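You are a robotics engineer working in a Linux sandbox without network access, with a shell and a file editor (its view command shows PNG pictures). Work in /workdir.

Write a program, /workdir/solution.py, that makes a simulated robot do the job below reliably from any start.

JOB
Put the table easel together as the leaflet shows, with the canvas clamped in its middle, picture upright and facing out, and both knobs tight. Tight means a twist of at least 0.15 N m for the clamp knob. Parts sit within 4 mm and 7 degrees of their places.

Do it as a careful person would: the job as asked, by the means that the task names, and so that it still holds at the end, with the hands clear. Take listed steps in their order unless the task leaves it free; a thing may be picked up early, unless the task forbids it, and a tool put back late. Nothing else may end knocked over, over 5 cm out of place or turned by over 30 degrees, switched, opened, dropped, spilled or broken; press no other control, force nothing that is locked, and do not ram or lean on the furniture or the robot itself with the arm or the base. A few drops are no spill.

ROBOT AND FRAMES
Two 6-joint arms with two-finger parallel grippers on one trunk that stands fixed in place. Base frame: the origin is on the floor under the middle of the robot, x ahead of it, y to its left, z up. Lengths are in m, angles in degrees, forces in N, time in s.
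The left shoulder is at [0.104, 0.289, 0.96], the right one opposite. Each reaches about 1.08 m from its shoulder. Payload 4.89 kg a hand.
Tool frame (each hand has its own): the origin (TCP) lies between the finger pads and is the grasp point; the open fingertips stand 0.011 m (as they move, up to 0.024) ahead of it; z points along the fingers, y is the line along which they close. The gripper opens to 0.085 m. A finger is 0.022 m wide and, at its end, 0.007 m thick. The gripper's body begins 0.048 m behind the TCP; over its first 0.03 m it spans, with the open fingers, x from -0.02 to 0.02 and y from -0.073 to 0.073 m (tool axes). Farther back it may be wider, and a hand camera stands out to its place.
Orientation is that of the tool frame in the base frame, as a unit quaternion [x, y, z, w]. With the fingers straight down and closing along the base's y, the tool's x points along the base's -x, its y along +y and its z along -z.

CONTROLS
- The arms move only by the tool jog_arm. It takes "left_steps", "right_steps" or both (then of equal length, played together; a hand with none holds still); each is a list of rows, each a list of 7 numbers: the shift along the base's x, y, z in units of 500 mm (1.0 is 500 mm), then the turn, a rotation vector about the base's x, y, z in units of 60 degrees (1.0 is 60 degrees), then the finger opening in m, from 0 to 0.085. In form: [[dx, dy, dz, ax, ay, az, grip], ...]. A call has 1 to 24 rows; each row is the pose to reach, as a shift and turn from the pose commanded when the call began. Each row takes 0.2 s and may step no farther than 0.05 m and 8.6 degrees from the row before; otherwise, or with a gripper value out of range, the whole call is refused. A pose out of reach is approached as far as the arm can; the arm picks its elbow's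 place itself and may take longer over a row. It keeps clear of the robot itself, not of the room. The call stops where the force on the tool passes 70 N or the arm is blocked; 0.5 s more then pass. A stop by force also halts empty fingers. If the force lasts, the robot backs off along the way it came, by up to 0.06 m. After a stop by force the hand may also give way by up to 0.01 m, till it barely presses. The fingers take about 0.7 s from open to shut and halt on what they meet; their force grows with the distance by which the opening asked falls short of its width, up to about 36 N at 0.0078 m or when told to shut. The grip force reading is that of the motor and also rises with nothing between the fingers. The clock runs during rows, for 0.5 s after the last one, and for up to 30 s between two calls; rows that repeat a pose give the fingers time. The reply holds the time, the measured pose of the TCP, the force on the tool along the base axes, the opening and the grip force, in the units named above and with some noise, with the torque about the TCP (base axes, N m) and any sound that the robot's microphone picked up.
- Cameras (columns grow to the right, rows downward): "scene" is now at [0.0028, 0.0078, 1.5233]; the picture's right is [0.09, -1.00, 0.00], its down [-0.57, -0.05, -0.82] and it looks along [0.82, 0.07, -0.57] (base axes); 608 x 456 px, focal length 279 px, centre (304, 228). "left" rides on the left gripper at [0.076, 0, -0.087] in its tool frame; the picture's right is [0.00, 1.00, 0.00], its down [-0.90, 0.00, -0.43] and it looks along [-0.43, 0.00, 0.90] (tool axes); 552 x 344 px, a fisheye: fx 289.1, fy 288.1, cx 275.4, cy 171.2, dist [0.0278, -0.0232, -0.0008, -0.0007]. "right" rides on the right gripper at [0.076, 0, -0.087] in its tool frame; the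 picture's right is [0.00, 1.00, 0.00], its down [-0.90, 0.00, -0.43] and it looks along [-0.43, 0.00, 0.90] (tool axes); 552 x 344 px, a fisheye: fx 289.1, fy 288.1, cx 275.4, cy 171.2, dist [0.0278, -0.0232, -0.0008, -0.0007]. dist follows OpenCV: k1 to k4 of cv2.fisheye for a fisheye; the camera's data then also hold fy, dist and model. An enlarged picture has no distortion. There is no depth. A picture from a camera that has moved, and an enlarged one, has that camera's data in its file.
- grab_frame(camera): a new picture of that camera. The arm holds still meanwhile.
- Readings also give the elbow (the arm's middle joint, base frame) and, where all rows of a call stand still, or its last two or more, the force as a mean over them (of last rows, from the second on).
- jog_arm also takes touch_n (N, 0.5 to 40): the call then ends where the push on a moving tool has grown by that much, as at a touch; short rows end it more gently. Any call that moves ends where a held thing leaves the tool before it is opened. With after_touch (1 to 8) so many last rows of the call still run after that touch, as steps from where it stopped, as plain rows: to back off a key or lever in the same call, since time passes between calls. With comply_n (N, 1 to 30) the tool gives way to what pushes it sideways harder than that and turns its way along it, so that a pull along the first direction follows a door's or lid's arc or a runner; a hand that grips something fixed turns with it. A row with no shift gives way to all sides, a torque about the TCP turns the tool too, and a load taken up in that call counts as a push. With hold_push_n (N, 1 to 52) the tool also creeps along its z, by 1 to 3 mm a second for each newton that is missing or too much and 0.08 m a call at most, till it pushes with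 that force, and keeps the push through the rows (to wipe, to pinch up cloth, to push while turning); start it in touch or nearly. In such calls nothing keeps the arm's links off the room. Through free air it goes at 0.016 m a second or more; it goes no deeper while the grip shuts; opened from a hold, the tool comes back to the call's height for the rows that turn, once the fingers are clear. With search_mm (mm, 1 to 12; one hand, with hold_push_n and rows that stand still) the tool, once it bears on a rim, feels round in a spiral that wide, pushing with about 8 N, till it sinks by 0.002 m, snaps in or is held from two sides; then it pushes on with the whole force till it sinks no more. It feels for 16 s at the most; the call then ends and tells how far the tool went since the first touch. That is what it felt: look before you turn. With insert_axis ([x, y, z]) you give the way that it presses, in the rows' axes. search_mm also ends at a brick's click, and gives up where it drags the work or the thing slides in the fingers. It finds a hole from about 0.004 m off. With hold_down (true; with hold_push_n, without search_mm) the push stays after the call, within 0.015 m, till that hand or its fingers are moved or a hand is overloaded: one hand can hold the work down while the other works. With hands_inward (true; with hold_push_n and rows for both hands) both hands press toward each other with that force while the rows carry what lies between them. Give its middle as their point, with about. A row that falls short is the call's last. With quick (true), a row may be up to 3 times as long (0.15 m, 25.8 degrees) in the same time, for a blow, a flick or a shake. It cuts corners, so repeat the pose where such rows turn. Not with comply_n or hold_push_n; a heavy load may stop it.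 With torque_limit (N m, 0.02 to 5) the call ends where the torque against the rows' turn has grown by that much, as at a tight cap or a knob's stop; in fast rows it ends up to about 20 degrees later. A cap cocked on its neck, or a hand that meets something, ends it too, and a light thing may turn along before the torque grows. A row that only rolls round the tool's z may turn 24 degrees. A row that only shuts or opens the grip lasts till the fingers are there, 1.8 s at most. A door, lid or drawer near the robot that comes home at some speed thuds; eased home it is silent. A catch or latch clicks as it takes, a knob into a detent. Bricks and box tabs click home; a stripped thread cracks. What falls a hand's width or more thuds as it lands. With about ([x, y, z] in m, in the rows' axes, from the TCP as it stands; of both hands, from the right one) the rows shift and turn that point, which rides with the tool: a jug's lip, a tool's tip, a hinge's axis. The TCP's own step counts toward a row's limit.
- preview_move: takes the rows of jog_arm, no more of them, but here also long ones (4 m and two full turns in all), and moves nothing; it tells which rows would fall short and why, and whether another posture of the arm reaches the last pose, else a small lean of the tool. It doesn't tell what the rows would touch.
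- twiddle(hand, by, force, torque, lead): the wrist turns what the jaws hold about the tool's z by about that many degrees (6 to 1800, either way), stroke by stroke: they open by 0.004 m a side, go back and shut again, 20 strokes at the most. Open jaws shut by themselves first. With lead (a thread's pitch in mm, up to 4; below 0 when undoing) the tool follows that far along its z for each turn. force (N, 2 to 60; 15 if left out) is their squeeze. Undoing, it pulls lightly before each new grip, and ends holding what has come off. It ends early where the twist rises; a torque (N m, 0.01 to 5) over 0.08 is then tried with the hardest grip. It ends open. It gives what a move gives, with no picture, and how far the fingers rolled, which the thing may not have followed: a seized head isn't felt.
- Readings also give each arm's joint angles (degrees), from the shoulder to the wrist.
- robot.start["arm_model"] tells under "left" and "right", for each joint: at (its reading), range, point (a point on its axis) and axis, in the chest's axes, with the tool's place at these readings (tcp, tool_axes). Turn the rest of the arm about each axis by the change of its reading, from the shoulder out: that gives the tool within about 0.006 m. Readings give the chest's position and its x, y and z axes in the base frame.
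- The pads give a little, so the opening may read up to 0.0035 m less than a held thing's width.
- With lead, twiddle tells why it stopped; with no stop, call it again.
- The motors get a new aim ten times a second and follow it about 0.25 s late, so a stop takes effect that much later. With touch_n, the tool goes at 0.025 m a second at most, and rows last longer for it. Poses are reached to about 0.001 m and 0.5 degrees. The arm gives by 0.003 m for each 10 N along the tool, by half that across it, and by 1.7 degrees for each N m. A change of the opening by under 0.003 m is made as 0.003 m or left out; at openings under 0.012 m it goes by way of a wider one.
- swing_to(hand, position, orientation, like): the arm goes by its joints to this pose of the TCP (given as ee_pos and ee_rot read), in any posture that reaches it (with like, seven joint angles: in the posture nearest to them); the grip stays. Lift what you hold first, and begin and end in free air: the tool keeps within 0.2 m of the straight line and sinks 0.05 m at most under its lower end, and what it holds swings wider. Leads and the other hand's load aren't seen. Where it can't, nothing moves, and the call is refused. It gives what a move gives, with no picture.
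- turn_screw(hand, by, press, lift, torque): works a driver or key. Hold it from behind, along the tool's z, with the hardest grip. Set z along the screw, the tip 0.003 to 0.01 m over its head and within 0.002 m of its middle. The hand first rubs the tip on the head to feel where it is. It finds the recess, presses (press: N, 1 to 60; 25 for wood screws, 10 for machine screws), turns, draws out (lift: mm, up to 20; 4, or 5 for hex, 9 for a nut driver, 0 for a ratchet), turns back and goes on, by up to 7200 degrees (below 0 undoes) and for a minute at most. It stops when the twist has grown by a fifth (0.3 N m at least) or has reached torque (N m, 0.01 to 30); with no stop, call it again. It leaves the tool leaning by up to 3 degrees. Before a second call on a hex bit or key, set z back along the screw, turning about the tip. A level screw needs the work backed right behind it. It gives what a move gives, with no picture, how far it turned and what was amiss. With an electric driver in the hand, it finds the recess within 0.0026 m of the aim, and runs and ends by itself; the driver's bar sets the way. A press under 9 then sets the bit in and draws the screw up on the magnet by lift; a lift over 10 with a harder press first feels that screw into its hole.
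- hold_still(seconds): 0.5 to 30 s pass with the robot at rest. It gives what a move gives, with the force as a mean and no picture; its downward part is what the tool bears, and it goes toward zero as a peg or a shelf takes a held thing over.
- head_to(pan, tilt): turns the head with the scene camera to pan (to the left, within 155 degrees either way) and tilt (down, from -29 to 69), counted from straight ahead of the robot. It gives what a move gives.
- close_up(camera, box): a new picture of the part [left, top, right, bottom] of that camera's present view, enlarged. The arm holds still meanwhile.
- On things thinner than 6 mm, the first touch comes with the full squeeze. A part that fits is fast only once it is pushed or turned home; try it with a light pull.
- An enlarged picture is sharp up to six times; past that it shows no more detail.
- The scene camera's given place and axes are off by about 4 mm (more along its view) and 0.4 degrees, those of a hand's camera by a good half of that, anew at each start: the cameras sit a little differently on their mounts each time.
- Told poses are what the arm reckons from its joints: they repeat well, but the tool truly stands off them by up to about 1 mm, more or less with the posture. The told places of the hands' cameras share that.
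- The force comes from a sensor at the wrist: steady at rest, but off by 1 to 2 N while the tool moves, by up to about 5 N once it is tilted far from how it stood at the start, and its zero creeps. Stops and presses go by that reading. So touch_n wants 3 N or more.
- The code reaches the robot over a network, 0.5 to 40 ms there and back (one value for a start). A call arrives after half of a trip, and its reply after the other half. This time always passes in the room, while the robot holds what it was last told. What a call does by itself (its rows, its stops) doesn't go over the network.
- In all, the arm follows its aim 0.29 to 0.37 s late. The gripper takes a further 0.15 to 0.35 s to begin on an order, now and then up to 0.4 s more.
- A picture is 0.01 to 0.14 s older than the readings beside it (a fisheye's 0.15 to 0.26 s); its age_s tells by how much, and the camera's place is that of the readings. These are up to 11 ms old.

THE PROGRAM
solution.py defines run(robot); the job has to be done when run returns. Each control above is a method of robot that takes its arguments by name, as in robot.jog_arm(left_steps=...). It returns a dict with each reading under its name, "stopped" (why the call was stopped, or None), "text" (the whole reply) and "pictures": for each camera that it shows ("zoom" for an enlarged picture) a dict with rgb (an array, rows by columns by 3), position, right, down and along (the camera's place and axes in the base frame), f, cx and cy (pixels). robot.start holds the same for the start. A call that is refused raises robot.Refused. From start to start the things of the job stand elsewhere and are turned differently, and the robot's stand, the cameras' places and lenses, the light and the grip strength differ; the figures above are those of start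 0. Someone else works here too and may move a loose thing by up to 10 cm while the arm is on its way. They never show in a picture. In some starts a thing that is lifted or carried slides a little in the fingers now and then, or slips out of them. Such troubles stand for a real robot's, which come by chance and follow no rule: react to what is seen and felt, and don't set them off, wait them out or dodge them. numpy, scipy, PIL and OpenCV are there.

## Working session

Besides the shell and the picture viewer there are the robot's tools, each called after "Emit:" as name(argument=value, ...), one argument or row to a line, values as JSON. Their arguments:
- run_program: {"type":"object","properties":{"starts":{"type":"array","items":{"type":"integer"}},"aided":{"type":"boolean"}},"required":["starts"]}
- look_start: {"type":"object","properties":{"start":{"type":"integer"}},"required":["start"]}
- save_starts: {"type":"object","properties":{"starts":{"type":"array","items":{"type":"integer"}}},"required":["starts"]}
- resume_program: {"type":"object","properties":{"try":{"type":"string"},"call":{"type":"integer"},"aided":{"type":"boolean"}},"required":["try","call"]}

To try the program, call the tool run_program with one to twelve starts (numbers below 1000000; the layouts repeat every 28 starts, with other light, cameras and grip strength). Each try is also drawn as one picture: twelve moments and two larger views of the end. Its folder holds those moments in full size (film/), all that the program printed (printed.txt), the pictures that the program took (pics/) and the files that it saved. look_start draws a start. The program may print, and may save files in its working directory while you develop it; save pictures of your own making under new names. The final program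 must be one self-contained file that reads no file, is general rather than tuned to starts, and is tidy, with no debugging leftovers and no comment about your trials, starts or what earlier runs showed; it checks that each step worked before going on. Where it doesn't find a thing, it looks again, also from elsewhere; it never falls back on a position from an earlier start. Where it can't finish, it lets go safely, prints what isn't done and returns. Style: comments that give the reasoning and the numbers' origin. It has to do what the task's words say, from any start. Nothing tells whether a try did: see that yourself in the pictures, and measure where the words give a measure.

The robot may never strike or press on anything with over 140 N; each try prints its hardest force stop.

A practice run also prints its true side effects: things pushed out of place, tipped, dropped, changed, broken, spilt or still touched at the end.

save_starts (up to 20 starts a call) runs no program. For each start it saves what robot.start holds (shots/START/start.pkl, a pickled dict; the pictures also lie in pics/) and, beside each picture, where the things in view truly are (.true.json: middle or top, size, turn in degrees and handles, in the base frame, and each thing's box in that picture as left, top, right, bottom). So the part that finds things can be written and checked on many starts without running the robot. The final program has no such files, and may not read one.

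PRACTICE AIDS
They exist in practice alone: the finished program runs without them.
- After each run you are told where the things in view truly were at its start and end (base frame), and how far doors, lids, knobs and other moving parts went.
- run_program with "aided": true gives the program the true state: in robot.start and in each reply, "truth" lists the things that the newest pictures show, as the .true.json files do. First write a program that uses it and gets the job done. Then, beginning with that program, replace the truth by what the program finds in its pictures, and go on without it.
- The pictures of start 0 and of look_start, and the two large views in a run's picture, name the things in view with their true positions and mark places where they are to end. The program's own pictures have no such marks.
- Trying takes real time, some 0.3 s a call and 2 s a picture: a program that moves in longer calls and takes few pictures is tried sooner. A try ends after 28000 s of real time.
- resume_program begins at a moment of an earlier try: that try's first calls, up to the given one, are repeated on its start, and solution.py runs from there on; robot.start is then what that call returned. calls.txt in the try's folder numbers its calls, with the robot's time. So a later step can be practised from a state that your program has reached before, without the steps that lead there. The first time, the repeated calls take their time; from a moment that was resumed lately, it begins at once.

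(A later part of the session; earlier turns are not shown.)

```bash
cd /workdir/dev; cat dbg.py t3.py t5.py pr.sh; cat /tmp/m_a.txt /tmp/m_b.txt | cut -c1-200 | tail -40
```

```text
# ---- development only ----
import time as _time, pickle as _pickle
from PIL import Image as _Image
np.set_printoptions(suppress=True, precision=2, linewidth=200)
_n=[0]; _rig=[None]; SAVE=True; TOFILE=__name__!='solution'
def log(*a):
    r=_rig[0]
    line=f"[{r.reading['time'] if r else 0:.0f}s c{getattr(r,'calls',0)}] "+' '.join(map(str,a))
    if TOFILE: open('log.txt','a').write(line+'\n')
    else: print(line,flush=True)
def rel(T,B=None):
    B=_rig[0].board.place if B is None else B
    D=inv(B)@T; return f"{(D[:3,3]*1000).round(2)} r{Rotation.from_matrix(D[:3,:3]).as_rotvec(degrees=True).round(2)}"
def overlay(view,things,world):
    im=np.ascontiguousarray((255*(view.rgb/255)**0.8).astype(np.uint8))
    for t in things:
        p,_=t.kind.shape.edges(apply(inv(t.place),view.place[:3,3])); p=apply(t.place,p)[::2]
        for u in view.project(p[view.shows(p,world)])[0]: im[int(round(u[1])),int(round(u[0]))]=(0,255,0) if not t.hand else (0,255,255)
    return im
_fit=fit
def fit(views,things,world,doubts):
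    _fit(views,things,world,doubts)
    if SAVE:
        for v in views:
            if not hasattr(v,'tag'): v.tag='x'
            _Image.fromarray(overlay(v,things,world)).save(f'v{v.tag}.jpg',quality=92)
_snap=Rig.snap
def snap(self,camera,points):
    v=_snap(self,camera,points); _n[0]+=1; v.tag=f'{_n[0]:03d}_{camera}_c{self.calls}'; return v
Rig.snap=snap
class _Robot:
    def __init__(s,robot,rig): s._r=robot; s._rig=rig; s.start=robot.start; s.Refused=robot.Refused
    def __getattr__(s,name):
        f=getattr(s._r,name)
        def g(**kw):
            t=_time.time(); r=f(**kw); s._rig.calls+=1; s._rig.spent[name]=s._rig.spent.get(name,0)+_time.time()-t
            if 'truth' in r:
                s._rig.truth=r['truth']; s._rig.truths.append(r['truth'])
            if r.get('stopped'): log('STOP',name,r['stopped'][:160])
            for k in r:
                if 'sound' in k or 'hear' in k: log('SOUND',k,r[k])
            return r
        return g
_init=Rig.__init__
def init(self,robot):
    self.calls=0; self.spent={}; self.truths=[]; self.truth=robot.start.get('truth',[]); _rig[0]=self; _init(self,_Robot(robot,self))
Rig.__init__=init
def save_state(rig,name='state.pkl'):
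    st=dict(board=rig.board.place,correction=rig.correction,mount=rig.mount,head=rig.head,opening=rig.opening,aim=rig.aim,calls=rig.calls,
        lenses={c:{k:(v if k!='rgb' else np.zeros(v.shape,np.uint8)) for k,v in l.items()} for c,l in rig.lenses.items()},
        things=[(t.kind.name,t.place,t.hand,None if not t.hand else (t.grasp.tool,t.kind.pinches.index(t.grasp.pinch)),0) for t in rig.things])
    _pickle.dump(st,open(name,'wb')); log('saved',name)
def load_state(robot,path):
    st=_pickle.load(open(path,'rb')); robot.start['pictures']=st['lenses']; rig=Rig(robot); rig.searching=False
    for k in('correction','mount','head','opening','aim','calls'): setattr(rig,k,st[k])
    rig.board.place=st['board']; K={k.name:k for k in(BASE,UPRIGHT,PEG,LEDGE,CANVAS,CLAMP,RAIL,KNOB,CUP)}
    for n,p,h,g,f in st['things']:
        t=Thing(K[n],p); t.hand=h; pass
        if h: t.grasp=Grasp(t.kind.pinches[g[1]],g[0])
        rig.things.append(t)
    rig.easel=rig.things[:1]
    return rig
def mark_seated(rig,kinds):
    rig.easel=rig.things[:1]; out=[]; u=globals()['usable']; globals()['usable']=lambda *a:{'left':[Grasp(CANVAS.pinches[0],np.eye(4))]}
    for seat in seats(rig):
        out.append(seat)
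        if seat.part.kind in kinds: seat.part.seat=seat; rig.easel.append(seat.part)
    globals()['usable']=u
    return out
def record(rig,name,views,extra=None):
    if not SAVE: return
    st=dict(reading={k:v for k,v in rig.reading.items() if k not in('pictures','truth')},board=rig.board.place,extra=extra,
        things=[(t.kind.name,t.place,t.hand,None if not t.hand else (t.grasp.tool,t.kind.pinches.index(t.grasp.pinch)),0) for t in rig.things],
        views=[dict({k:v for k,v in vars(w).items() if k not in('rgb','tones')},png=cv2.imencode('.png',w.rgb.astype(np.uint8))[1]) for w in views])
    _pickle.dump(st,open(f'r{views[0].tag[:3]}_{name}.pkl','wb'))
def replay(path):
    import glob,os
    st=_pickle.load(open(path,'rb')); pics=sorted(glob.glob(os.path.dirname(path)+'/pics/*_zoom.png'))
    rig=Rig.__new__(Rig); _rig[0]=rig; rig.reading=st['reading']; rig.board=Thing(BOARD,st['board']); rig.room=Thing(ROOM); rig.things=[]
    K={k.name:k for k in(BASE,UPRIGHT,PEG,LEDGE,CANVAS,CLAMP,RAIL,KNOB,CUP)}
    for n,p,h,g,f in st['things']:
        t=Thing(K[n],p); t.hand=h; pass
        if h: t.grasp=Grasp(t.kind.pinches[g[1]],g[0])
        rig.things.append(t)
    views=[]
    for d in st['views']:
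        P=d['place']; v=View(d['camera'],dict(rgb=cv2.imdecode(d['png'],1),position=P[:3,3],right=P[:3,0],down=P[:3,1],along=P[:3,2],f=d['focal'],cx=d['centre'][0]+.5,cy=d['centre'][1]+.5),np.eye(4),d['robot_balls']); v.tag=d['tag']; views.append(v)
    return rig,views,st['extra']
_fit2=fit
def fit(views,things,world,doubts):
    if SAVE and hasattr(views[0],'tag') and not hasattr(views[0],'recorded'):
        views[0].recorded=True; record(_rig[0],things[0].kind.name.replace(' ','_'),views,[_rig[0].things.index(t) for t in things if t in _rig[0].things])
    _fit2(views,things,world,doubts)
def loose_from_truth(rig, truth):
    out={}
    for t in truth:
        k={'canvas clamp':CLAMP,'clamp knob':KNOB,'rinsing cup':CUP}.get(t['name'])
        if k: out.setdefault(k,[]).append(t)
    return out
def wrap(name,after):
    f=globals()[name]
    def g(*a,**k):
        t=_time.process_time(); r=f(*a,**k); after(r,_time.process_time()-t,*a); return r
    globals()[name]=g
_cur=[None]
def where(seat):
    p=seat.part; h=p.hand; rig=_rig[0]
    return f"{rel(p.place,seat.place())} F{rig.force(h)@seat.place()[:3,:3] if h else ''} T{np.array(rig.reading[h+'_ft_torque'])@seat.place()[:3,:3] if h else ''}"
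wrap('usable',lambda r,t,rig,seat:(_cur.__setitem__(0,seat),log('== usable',seat.part.kind.name,{h:[float(round(g.cost,2)) for g in r[h][::len(seat.part.kind.twins)]][:8] for h in r},f'{t:.1f}s')))
wrap('choose_pick',lambda r,t,rig,part,w:log('pick',r and (r[2],round(r[0].pinch.width,3),rel(r[0].tool,np.eye(4)),r[1],'skew',round(gap(r[0].tool,r[0].entry)[1]),'passes',len(r[3])),f'{t:.1f}s'))
wrap('take',lambda r,t,rig,hand,part,g:log('take',r,hand,rig.reading[hand+'_grip_width'],rig.reading[hand+'_grasp_force'],rel(part.grasp.tool,g.tool) if r else ''))
wrap('see_held',lambda r,t,rig,part,views,*a:log('see_held',round(r,2),[tuple(np.round(support([v],[part],rig.seen()),2).tolist()) for v in views],'grasp',rel(part.grasp.tool,np.eye(4))))
wrap('see_lying',lambda r,t,rig,hand,part,*a:log('see_lying',r,rel(part.place)))
wrap('look_at_joint',lambda r,t,rig,seat:log('  joint',where(seat),[rel(m.place,rig.things[0].place@BLOCK) for m in seat.mates if m.kind is UPRIGHT]))
wrap('carry',lambda r,t,*a:log('  carry',where(_cur[0])))
wrap('slide',lambda r,t,*a:log('  slide',where(_cur[0])))
wrap('feel_in',lambda r,t,*a:log('  feel',where(_cur[0]),[l for l in _rig[0].reading['text'].split('\n') if not l.startswith(('left_','right_','chest','head','time'))]))
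wrap('hand_over',lambda r,t,rig,part,g,place:log('handed to',part.hand,rel(place)))
_play=Rig.play
def play(self,hand,poses,**o):
    r=_play(self,hand,poses,**o)
    for l in self.reading['text'].split('\n'):
        if any(w in l for w in('leant','sound','heard','click','thud','crack','touch')) and 'first touch' not in l: log('NOTE',l)
    return r
Rig.play=play
def from_truth(name,centre,yaw,tilt):
    k={'canvas clamp':CLAMP,'clamp knob':KNOB,'rinsing cup':CUP}[name]
    return Thing(k,pose(centre)@turn(Z,yaw+90)@turn(Y,tilt)@pose(-k.middle))
wrap('spot_in',lambda r,t,rig,kind,views:log('spot_in',kind.name,len(views),None if r is None else rel(r),f'{t:.0f}s'))
wrap('best_fit',lambda r,t,views,part,w,places,mm:log('   best_fit',part.kind.name,len(views),len(places),mm,round(r,2),rel(part.place)))
wrap('confirm',lambda r,t,rig,part,*a:log('confirm',part.kind.name,r))
wrap('look_at_seat',lambda r,t,rig,seat,h:log('seat',rel(seat.part.place,seat.place()),seat.is_home()))
_print=print
def print(*a,**k):
    if TOFILE: log(*a)
    _print(*a,**k)
wrap('sweep',lambda r,t,*a:log('  sweep',r))
wrap('height_on_stud',lambda r,t,rig,seat,h:log('  on stud',round(r,2)))
_tw=[0]
def _sw(r,t,rig,hand,axis,deg,mm):
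    if deg<0: _tw[0]=(round(deg),np.dot(rig.reading[hand+'_ft_torque'],axis[:3,2]),axis,rig.force(hand))
wrap('swing',_sw)
_sf=Rig.set_fingers
def set_fingers(self,hand,o):
    _sf(self,hand,o)
    if _tw[0] and o>0:
        d,t,axis,F=_tw[0]; log('  stroke',d,round(t-np.dot(self.reading[hand+'_ft_torque'],axis[:3,2]),2),((F-self.force(hand))@axis[:3,:3]).round(1)); _tw[0]=0
Rig.set_fingers=set_fingers
_k=[0]
def _pi(r,t,rig,seat):
    log('DONE',seat.part.kind.name,f'cpu {t:.0f}')
    if SAVE: save_state(rig,f'state{_k[0]}.pkl')
    _k[0]+=1
wrap('put_in',_pi)
wrap('survey',lambda r,t,rig:save_state(rig))
wrap('set_down',lambda r,t,rig,p:log('set_down',rel(p.place)))
#!/bin/bash
# print a run's log: pr.sh RUNPREFIX [width]
for d in /workdir/runs/$1*; do echo $d
sed 's/np.float64//g; s/  */ /g; s/\[ /[/g; s/stopped in row/row/; s/: the force on the tool changed by as much as was asked.*/ touch/' $d/log.txt | cut -c1-${2:-200}; done
[513s c263] MOCK clash left -0.2
[513s c263] MOCK clash left -0.2
[518s c264] MOCK clash left -0.2
[519s c265] MOCK clash right -1.1
[1126s c626] OK 18 cpu 52
Setback: no grasp for the knob.
Setback: no grasp for the knob.
Setback: no grasp for the knob.
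Setback: no grasp for the knob.
Setback: no grasp for the knob.
Setback: no grasp for the knob.
Setback: no grasp for the knob.
Setback: no grasp for the knob.
Setback: no grasp for the knob.
[846s c441] FAIL 1 knob Setback("the knob couldn't be put in")
[1058s c564] OK 3 cpu 57
[1061s c569] OK 5 cpu 62
Setback: no grasp for the clamp.
Setback: no grasp for the clamp.
Setback: no grasp for the clamp.
Setback: no grasp for the clamp.
Setback: no grasp for the clamp.
Setback: no grasp for the clamp.
Setback: no grasp for the clamp.
Setback: no grasp for the clamp.
Setback: no grasp for the clamp.
[467s c207] FAIL 7 clamp Setback("the clamp couldn't be put in")
[1036s c556] OK 9 cpu 60
[1080s c584] OK 11 cpu 55
[1114s c603] OK 13 cpu 50
Setback: no grasp for the knob.
Setback: no grasp for the knob.
Setback: no grasp for the knob.
Setback: no grasp for the knob.
Setback: no grasp for the knob.
Setback: no grasp for the knob.
Setback: no grasp for the knob.
Setback: no grasp for the knob.
Setback: no grasp for the knob.
[878s c436] FAIL 15 knob Setback("the knob couldn't be put in")
```

```bash
cd /workdir/dev; cat mock.py m1.py; grep -hE "OK|FAIL|MOCK" /tmp/m_a.txt /tmp/m_b.txt | cut -c1-200 | uniq -c
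```

```text
"""kinematic stand-in for the robot: plans only"""
import sys,pickle,json,time,numpy as np,traceback,importlib.util
def load(path='/workdir/solution.py'):
    spec=importlib.util.spec_from_file_location('solution',path); S=importlib.util.module_from_spec(spec); sys.modules['solution']=S; spec.loader.exec_module(S); return S
from scipy.spatial.transform import Rotation
class Mock:
    class Refused(Exception): pass
    def __init__(s,S,start):
        s.S=S; s.start=pickle.load(open(f'/workdir/shots/{start}/start.pkl','rb')); s.r={k:v for k,v in s.start.items() if k not in('pictures',)}
        s.T={h:S.pose(s.r[h+'_ee_pos'],Rotation.from_quat(s.r[h+'_ee_rot']).as_matrix()) for h in S.SIDE}; s.w={h:0.0 for h in S.SIDE}; s.rig=None; s.worst=(1,None); s.r['text']=''
    def jog_arm(s,left_steps=None,right_steps=None,**o):
        S=s.S; r=dict(s.r); r['stopped']=None
        for h,rows in(('left',left_steps),('right',right_steps)):
            if rows is None: continue
            assert 1<=len(rows)<=24
            T0=s.T[h]; P=T0
            for row in rows:
                T=S.pose(T0[:3,3]+np.array(row[:3])*0.5,Rotation.from_rotvec(np.array(row[3:6])*60,degrees=True).as_matrix()@T0[:3,:3])
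                d,a=S.gap(P,T)
                if d>0.05 or a>8.6: raise s.Refused(f'row {d} {a}')
                q=S.solve_arm(h,T)
                if np.isnan(q).any(): S.log('MOCK out of range',h,S.rel(T))
                else:
                    r[h+'_joint angles']=np.insert(q,2,0).tolist()
                    if s.rig and s.rig.board.place is not None:
                        links=S.arm_at(h,q)[1]; c=min(s.rig.solids().clearance(links),S.ball_clearance(np.vstack([links,S.placed_balls(T,S.hand_balls(s.rig.width(h)))]),s.rig.body(S.OTHER[h],load=False)))
                        if c<0: S.log('MOCK clash',h,round(c*1000,1))
                P=T; r['time']+=max(0.2,d/0.025 if 'touch_n' in o else 0)
            s.T[h]=T; r[h+'_ee_pos']=T[:3,3].tolist(); r[h+'_ee_rot']=Rotation.from_matrix(T[:3,:3]).as_quat().tolist()
            r[h+'_grip_width']=rows[-1][6] if rows[-1][6]>0 else s.w[h]
        r['time']+=0.5; s.r=r; return r
    def hold_still(s,seconds): return s.r
    def head_to(s,**k): return s.r
def setup(S,start):
    m=Mock(S,start); rig=S.Rig(m); m.rig=rig
    tr=json.load(open(f'/workdir/shots/{start}/pics/000_scene.true.json'))
    return m,rig,tr
def stub(S,m):
    class V: place=np.eye(4)
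    def snap(self,camera,points):
        v=S.View.__new__(S.View); v.place=np.eye(4); return v
    S.Rig.snap=snap; S.fit=lambda *a:None; S.support=lambda *a:(1.0,100)
    if not hasattr(S,'_take0'): S._take0=S.take
    def take(rig,hand,part,grasp):
        m.w[hand]=grasp.pinch.width; return S._take0(rig,hand,part,grasp)
    S.take=take
    if not hasattr(S,'_slide0'): S._slide0=S.slide
    S.slide=lambda rig,seat,mm,*a: S._slide0(rig,seat,min(mm,seat.height()),*a)
    S.height_on_stud=lambda *a:0
    if not hasattr(S,'_swing0'): S._swing0=S.swing
    def swing(rig,hand,axis,deg,mm):
        m.w[hand]=S.KNOB.pinches[0].width; S._swing0(rig,hand,axis,deg,mm)
        m.turned=getattr(m,'turned',0)+max(0,-deg)
        if deg<0 and m.turned>2200: rig.reading=dict(rig.reading,**{hand+'_ft_torque':[0,0,.4]})
    S.swing=swing
    if not hasattr(S,'_leave0'): S._leave0=S.open_and_leave
    def leave(rig,hand): m.turned=0; S._leave0(rig,hand)
    S.open_and_leave=leave
from mock import *
S=load(); L=json.load(open('layouts.json')); S.SAVE=False
quiet='-v' not in sys.argv
first=int(([a[2:] for a in sys.argv if a.startswith('-f')]+[0])[0])
for start in [int(a) for a in sys.argv[1:] if a[0]!='-']:
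    m,rig,_=setup(S,start); stub(S,m); rig.searching=False; t=time.process_time()
    lg=S.log
    if quiet: S.log=lambda *a: lg(*a) if 'MOCK' in str(a[0]) else None
    for hand in S.SIDE: rig.glide(hand, S.frame((0.47, S.SIDE[hand] * 0.5, 1.08), -S.Z, S.Y), 42)
    B=S.pose((*L[str(start)]['board'],.742)); rig.board.place=B; rig.things=[S.Thing(k,B@at) for k,at in S.PRESENTED]; rig.easel=rig.things[:1]
    loose=[S.from_truth(*x) for x in L[str(start)]['loose']]
    for k,n,spots in((S.CLAMP,1,[S.shift(-30,-230,7)]),(S.KNOB,2,[S.shift(-120,-150),S.shift(140,-170)]),(S.CUP,1,[S.shift(-120,-380)])):
        have=[t for t in loose if t.kind is k]; rig.things+=(have+[S.Thing(k,B@s) for s in spots])[:n]
    try:
        for i,seat in enumerate(S.seats(rig)):
            if i<first: seat.part.place=seat.place(); seat.part.seat=seat; rig.easel.append(seat.part); continue
            t1=time.process_time(); S.put_in(rig,seat)
            if time.process_time()-t1>20: lg('slow',seat.part.kind.name,time.process_time()-t1)
        lg('OK',start,f'cpu {time.process_time()-t:.0f}')
    except Exception as e:
        lg('FAIL',start,seat.part.kind.name,repr(e)); 
        if not quiet or not isinstance(e,S.Setback): traceback.print_exc()
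    S.log=lg
      1 [1071s c567] OK 0 cpu 62
      1 [1036s c558] OK 2 cpu 52
      1 [1125s c603] OK 4 cpu 62
      1 [470s c206] FAIL 6 clamp Setback("the clamp couldn't be put in")
      1 [1078s c582] OK 8 cpu 54
      1 [1019s c564] OK 10 cpu 58
      1 [1176s c634] OK 12 cpu 60
      1 [1070s c572] OK 14 cpu 65
      3 [566s c291] MOCK clash right -0.2
      1 [571s c292] MOCK clash right -0.2
      1 [572s c293] MOCK clash left -1.1
      1 [1159s c630] OK 16 cpu 58
      3 [513s c263] MOCK clash left -0.2
      1 [518s c264] MOCK clash left -0.2
      1 [519s c265] MOCK clash right -1.1
      1 [1126s c626] OK 18 cpu 52
      1 [1030s c568] OK 20 cpu 48
      1 [846s c441] FAIL 1 knob Setback("the knob couldn't be put in")
      1 [1058s c564] OK 3 cpu 57
      1 [1061s c569] OK 5 cpu 62
      1 [467s c207] FAIL 7 clamp Setback("the clamp couldn't be put in")
      1 [1036s c556] OK 9 cpu 60
      1 [1080s c584] OK 11 cpu 55
      1 [1114s c603] OK 13 cpu 50
      1 [878s c436] FAIL 15 knob Setback("the knob couldn't be put in")
      1 [1019s c551] OK 17 cpu 46
```

Emit:
run_program(
  starts=[56,58,59,60,65,68],
)

```text
start 56: the program ran to its end; ended at 1457 s after 634 calls; force stops 0; side effects: none; picture: runs/021_start56/film.png
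truly, at the start (base frame, m): easel upright middle [0.785, 0.406, 0.757], turned -90.0 degrees; ledge peg middle [0.665, 0.251, 0.768], turned -90.0 degrees; easel upright middle [0.785, 0.346, 0.757], turned -90.0 degrees; ledge peg middle [0.665, 0.151, 0.768], turned -90.0 degrees; easel ledge middle [0.755, 0.477, 0.753], turned 0.0 degrees; painted canvas middle [0.895, -0.079, 0.807], turned -90.0 degrees; canvas clamp middle [0.754, -0.134, 0.753], turned -106.0 degrees; easel top rail middle [0.755, 0.566, 0.748], turned 0.0 degrees; rinsing cup middle [0.737, 0.008, 0.763], turned -155.0 degrees; clamp knob middle [0.637, -0.103, 0.75], turned 14.0 degrees; clamp knob middle [0.966, -0.073, 0.738], turned 163.0 degrees; manikin hand middle [0.755, -0.284, 0.764], turned -90.0 degrees; manikin forearm middle [0.755, -0.349, 0.77], turned -90.0 degrees; manikin hips middle [0.855, -0.274, 0.777], turned -90.0 degrees; manikin waist middle [0.673, -0.379, 0.751], turned -90.0 degrees; manikin thigh middle [0.855, -0.351, 0.788], turned -90.0 degrees
truly, at the end (base frame, m): easel upright middle [0.86, 0.253, 0.916], turned -93.0 degrees; ledge peg middle [0.832, 0.255, 0.846], turned 92.0 degrees; easel upright middle [0.854, 0.143, 0.916], turned -93.0 degrees; ledge peg middle [0.826, 0.144, 0.846], turned 90.0 degrees; easel ledge middle [0.839, 0.199, 0.863], turned -93.0 degrees; painted canvas middle [0.844, 0.198, 0.932], turned -93.0 degrees; canvas clamp middle [0.864, 0.198, 0.999], turned -93.0 degrees; easel top rail middle [0.881, 0.198, 1.044], turned -93.0 degrees; rinsing cup middle [0.737, 0.008, 0.763], turned -155.0 degrees; clamp knob middle [0.88, 0.142, 1.058], turned -36.0 degrees; clamp knob middle [0.966, -0.073, 0.738], turned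 163.0 degrees; manikin waist middle [0.673, -0.379, 0.751], turned -90.0 degrees; manikin upper arm middle [0.755, -0.414, 0.776], turned -90.0 degrees; manikin upper arm middle [0.755, -0.644, 0.776], turned -90.0 degrees
Setback: a stroke at a knob was stopped.
Setback: a stroke at a knob was stopped.
Setback: a stroke at a knob was stopped.
Setback: a stroke at a knob was stopped.
Setback: no grasp for the knob.
Setback: no grasp for the knob.
Setback: no grasp for the knob.
Setback: no grasp for the knob.
Setback: no grasp for the knob.
Setback: no grasp for the knob.
Setback: no grasp for the knob.
Setback: no grasp for the knob.
Setback: no grasp for the knob.
Not finished: the knob couldn't be put in. Still to be fitted: cup, knob.

start 58: the program ran to its end; ended at 1769 s after 822 calls; force stops 0; side effects: none; picture: runs/021_start58/film.png
truly, at the start (base frame, m): easel upright middle [0.785, 0.406, 0.757], turned -90.0 degrees; ledge peg middle [0.665, 0.251, 0.768], turned -90.0 degrees; easel upright middle [0.785, 0.346, 0.757], turned -90.0 degrees; ledge peg middle [0.665, 0.151, 0.768], turned -90.0 degrees; easel ledge middle [0.755, 0.477, 0.753], turned 0.0 degrees; painted canvas middle [0.895, -0.079, 0.807], turned -90.0 degrees; canvas clamp middle [0.769, -0.083, 0.75], turned -90.0 degrees; easel top rail middle [0.755, 0.566, 0.748], turned 0.0 degrees; rinsing cup middle [0.835, -0.055, 0.763], turned -163.0 degrees; clamp knob middle [0.695, 0.051, 0.75], turned 75.0 degrees; manikin hand middle [0.755, -0.284, 0.764], turned -90.0 degrees; manikin forearm middle [0.755, -0.349, 0.77], turned -90.0 degrees; manikin waist middle [0.673, -0.379, 0.751], turned -90.0 degrees; manikin hips middle [0.855,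 -0.274, 0.777], turned -90.0 degrees; manikin thigh middle [0.855, -0.351, 0.788], turned -90.0 degrees; easel base middle [0.822, 0.201, 0.776], turned -90.0 degrees
truly, at the end (base frame, m): easel upright middle [0.859, 0.255, 0.916], turned -92.0 degrees; ledge peg middle [0.825, 0.257, 0.844], turned -86.0 degrees; easel upright middle [0.856, 0.145, 0.916], turned -92.0 degrees; ledge peg middle [0.821, 0.146, 0.844], turned -86.0 degrees; easel ledge middle [0.838, 0.201, 0.86], turned -92.0 degrees; painted canvas middle [0.844, 0.2, 0.93], turned -92.0 degrees; canvas clamp middle [0.864, 0.199, 0.996], turned -92.0 degrees; easel top rail middle [0.882, 0.201, 1.044], turned -92.0 degrees; rinsing cup middle [0.763, 0.204, 0.774], turned -91.0 degrees; clamp knob middle [0.882, 0.144, 1.058], turned 16.0 degrees; clamp knob middle [0.886, 0.254, 1.058], turned 74.0 degrees; manikin waist middle [0.673, -0.379, 0.751], turned -90.0 degrees; manikin upper arm middle [0.755, -0.414, 0.776], turned -90.0 degrees; manikin upper arm middle [0.755, -0.644, 0.776], turned -90.0 degrees
Setback: the peg didn't go in.
Setback: the peg didn't go in.
Setback: the knob didn't go in.
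Setback: the knob didn't go in.
Setback: the knob didn't go in.
Setback: the knob didn't go in.
Setback: the knob didn't go in.
Setback: a stroke at a knob was stopped.
The easel is put together, and both knobs are tight.

start 59: the program ran to its end; ended at 592 s after 221 calls; force stops 0; side effects: none; picture: runs/021_start59/film.png
truly, at the start (base frame, m): easel upright middle [0.835, 0.356, 0.757], turned -90.0 degrees; ledge peg middle [0.715, 0.201, 0.768], turned -90.0 degrees; easel upright middle [0.835, 0.296, 0.757], turned -90.0 degrees; ledge peg middle [0.715, 0.101, 0.768], turned -90.0 degrees; easel ledge middle [0.805, 0.427, 0.753], turned 0.0 degrees; painted canvas middle [0.945, -0.129, 0.807], turned -90.0 degrees; canvas clamp middle [0.755, -0.19, 0.75], turned -178.0 degrees; easel top rail middle [0.805, 0.516, 0.748], turned 0.0 degrees; rinsing cup middle [0.696, -0.083, 0.763], turned -81.0 degrees; clamp knob middle [0.782, -0.129, 0.75], turned 76.0 degrees; easel parts board middle [0.835, 0.151, 0.75], turned -90.0 degrees; easel base middle [0.872, 0.151, 0.776], turned -90.0 degrees
truly, at the end (base frame, m): easel upright middle [0.907, 0.206, 0.916], turned -90.0 degrees; ledge peg middle [0.715, 0.201, 0.768], turned -90.0 degrees; easel upright middle [0.907, 0.096, 0.916], turned -90.0 degrees; ledge peg middle [0.791, -0.022, 0.749], turned -78.0 degrees; easel ledge middle [0.805, 0.427, 0.753], turned 0.0 degrees; painted canvas middle [0.945, -0.129, 0.807], turned -90.0 degrees; canvas clamp middle [0.755, -0.19, 0.75], turned -178.0 degrees; easel top rail middle [0.805, 0.516, 0.748], turned 0.0 degrees; rinsing cup middle [0.696, -0.083, 0.763], turned -81.0 degrees; clamp knob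 middle [0.782, -0.129, 0.75], turned 76.0 degrees; manikin waist middle [0.723, -0.429, 0.751], turned -90.0 degrees
Setback: the peg didn't go in.
Setback: the peg didn't go in.
Setback: the peg didn't go in.
Setback: no grasp for the peg.
Setback: no grasp for the peg.
Setback: no grasp for the peg.
Setback: no grasp for the peg.
Setback: no grasp for the peg.
Setback: no grasp for the peg.
Not finished: the peg couldn't be put in. Still to be fitted: peg, peg, ledge, canvas, top rail, clamp, cup, knob, knob.

start 60: the program ran to its end; ended at 2031 s after 995 calls; force stops 0; side effects: none; picture: runs/021_start60/film.png
truly, at the start (base frame, m): easel upright middle [0.835, 0.406, 0.757], turned -90.0 degrees; ledge peg middle [0.715, 0.251, 0.768], turned -90.0 degrees; easel upright middle [0.835, 0.346, 0.757], turned -90.0 degrees; ledge peg middle [0.715, 0.151, 0.768], turned -90.0 degrees; easel ledge middle [0.805, 0.477, 0.753], turned 0.0 degrees; painted canvas middle [0.945, -0.079, 0.807], turned -90.0 degrees; canvas clamp middle [0.843, -0.018, 0.753], turned -85.0 degrees; easel top rail middle [0.805, 0.566, 0.748], turned 0.0 degrees; rinsing cup middle [0.705, -0.188, 0.763], turned -34.0 degrees; clamp knob middle [0.87, -0.162, 0.75], turned 62.0 degrees; clamp knob middle [0.806, -0.206, 0.75], turned -167.0 degrees; manikin hand middle [0.805, -0.284, 0.764], turned -90.0 degrees; manikin waist middle [0.723, -0.379, 0.751], turned -90.0 degrees; manikin forearm middle [0.805, -0.349, 0.77], turned -90.0 degrees
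truly, at the end (base frame, m): easel upright middle [0.91, 0.253, 0.916], turned -94.0 degrees; ledge peg middle [0.874, 0.256, 0.843], turned 59.0 degrees; easel upright middle [0.904, 0.144, 0.916], turned -93.0 degrees; ledge peg middle [0.868, 0.146, 0.843], turned 59.0 degrees; easel ledge middle [0.887, 0.2, 0.86], turned -93.0 degrees; painted canvas middle [0.893, 0.199, 0.93], turned -93.0 degrees; canvas clamp middle [0.914, 0.198, 0.996], turned -93.0 degrees; easel top rail middle [0.932, 0.198, 1.044], turned -93.0 degrees; rinsing cup middle [0.813, 0.204, 0.774], turned 87.0 degrees; clamp knob middle [0.93, 0.142, 1.058], turned 75.0 degrees; clamp knob middle [0.936, 0.252, 1.058], turned 129.0 degrees; manikin waist middle [0.723, -0.379, 0.751], turned -90.0 degrees
Setback: the upright didn't go in.
Setback: the peg didn't go in.
Setback: a knob didn't get tight on the rail.
Setback: a stroke at a knob was stopped.
Setback: a stroke at a knob was stopped.
Setback: a knob didn't get tight on the rail.
The easel is put together, and both knobs are tight.

start 65: the program ran to its end; ended at 738 s after 317 calls; force stops 0; side effects: none; picture: runs/021_start65/film.png
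truly, at the start (base frame, m): easel upright middle [0.785, 0.306, 0.757], turned -90.0 degrees; ledge peg middle [0.665, 0.151, 0.768], turned -90.0 degrees; easel upright middle [0.785, 0.246, 0.757], turned -90.0 degrees; ledge peg middle [0.665, 0.051, 0.768], turned -90.0 degrees; easel ledge middle [0.755, 0.377, 0.753], turned 0.0 degrees; painted canvas middle [0.895, -0.179, 0.807], turned -90.0 degrees; canvas clamp middle [0.808, -0.141, 0.753], turned 104.0 degrees; easel top rail middle [0.755, 0.466, 0.748], turned 0.0 degrees; rinsing cup middle [0.784, -0.273, 0.763], turned 111.0 degrees; clamp knob middle [0.719, -0.057, 0.75], turned 7.0 degrees; clamp knob middle [0.722, -0.291, 0.75], turned 156.0 degrees; easel base middle [0.822, 0.101, 0.776], turned -90.0 degrees; easel parts board middle [0.785, 0.101, 0.75], turned -90.0 degrees; manikin hand middle [0.755, -0.384, 0.764], turned -90.0 degrees; manikin waist middle [0.673, -0.479, 0.751], turned -90.0 degrees; manikin forearm middle [0.755, -0.449, 0.77], turned -90.0 degrees
truly, at the end (base frame, m): easel upright middle [0.857, 0.156, 0.916], turned -90.0 degrees; ledge peg middle [0.839, 0.156, 0.845], turned -92.0 degrees; easel upright middle [0.857, 0.046, 0.916], turned -90.0 degrees; ledge peg middle [0.838, 0.046, 0.845], turned -92.0 degrees; easel ledge middle [0.839, 0.101, 0.864], turned -90.0 degrees; painted canvas middle [0.844, 0.101, 0.933], turned -91.0 degrees; canvas clamp middle [0.808, -0.141, 0.753], turned 104.0 degrees; easel top rail middle [0.755, 0.466, 0.748], turned 0.0 degrees; rinsing cup middle [0.784, -0.273, 0.763], turned 111.0 degrees; clamp knob middle [0.719, -0.057, 0.75], turned 7.0 degrees; clamp knob middle [0.722, -0.291, 0.75], turned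 156.0 degrees; manikin waist middle [0.673, -0.479, 0.751], turned -90.0 degrees; manikin upper arm middle [0.755, -0.514, 0.776], turned -90.0 degrees; manikin forearm middle [0.755, -0.449, 0.77], turned -90.0 degrees; manikin hand middle [0.755, -0.384, 0.764], turned -90.0 degrees
Setback: no grasp for the clamp.
Setback: no grasp for the clamp.
Setback: no grasp for the clamp.
Setback: no grasp for the clamp.
Setback: no grasp for the clamp.
Setback: no grasp for the clamp.
Setback: no grasp for the clamp.
Setback: no grasp for the clamp.
Setback: no grasp for the clamp.
Not finished: the clamp couldn't be put in. Still to be fitted: top rail, clamp, cup, knob, knob.

start 68: the program ran to its end; ended at 1775 s after 820 calls; force stops 0; side effects: none; picture: runs/021_start68/film.png
truly, at the start (base frame, m): easel upright middle [0.885, 0.356, 0.757], turned -90.0 degrees; ledge peg middle [0.765, 0.201, 0.768], turned -90.0 degrees; easel upright middle [0.885, 0.296, 0.757], turned -90.0 degrees; easel ledge middle [0.855, 0.427, 0.753], turned 0.0 degrees; painted canvas middle [0.995, -0.129, 0.807], turned -90.0 degrees; canvas clamp middle [0.796, -0.103, 0.75], turned -176.0 degrees; easel top rail middle [0.855, 0.516, 0.748], turned 0.0 degrees; rinsing cup middle [0.787, -0.227, 0.763], turned -116.0 degrees; clamp knob middle [0.897, -0.187, 0.75], turned -5.0 degrees; clamp knob middle [0.949, -0.12, 0.75], turned -138.0 degrees
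truly, at the end (base frame, m): easel upright middle [0.956, 0.207, 0.916], turned -90.0 degrees; ledge peg middle [0.921, 0.207, 0.844], turned 84.0 degrees; easel upright middle [0.955, 0.097, 0.916], turned -90.0 degrees; ledge peg middle [0.921, 0.097, 0.844], turned 69.0 degrees; easel ledge middle [0.936, 0.153, 0.86], turned -90.0 degrees; painted canvas middle [0.942, 0.153, 0.93], turned -90.0 degrees; canvas clamp middle [0.962, 0.152, 0.997], turned -90.0 degrees; easel top rail middle [0.98, 0.153, 1.044], turned -90.0 degrees; rinsing cup middle [0.861, 0.152, 0.774], turned -78.0 degrees; clamp knob middle [0.981, 0.097, 1.058], turned 98.0 degrees; clamp knob middle [0.982, 0.207, 1.058], turned 141.0 degrees
Setback: the peg didn't go in.
Setback: the peg didn't go in.
Setback: the left hand didn't get the knob.
Setback: the left hand didn't get the knob.
Setback: the left hand didn't get the knob.
Setback: the right hand didn't get the knob.
The easel is put together, and both knobs are tight.
```

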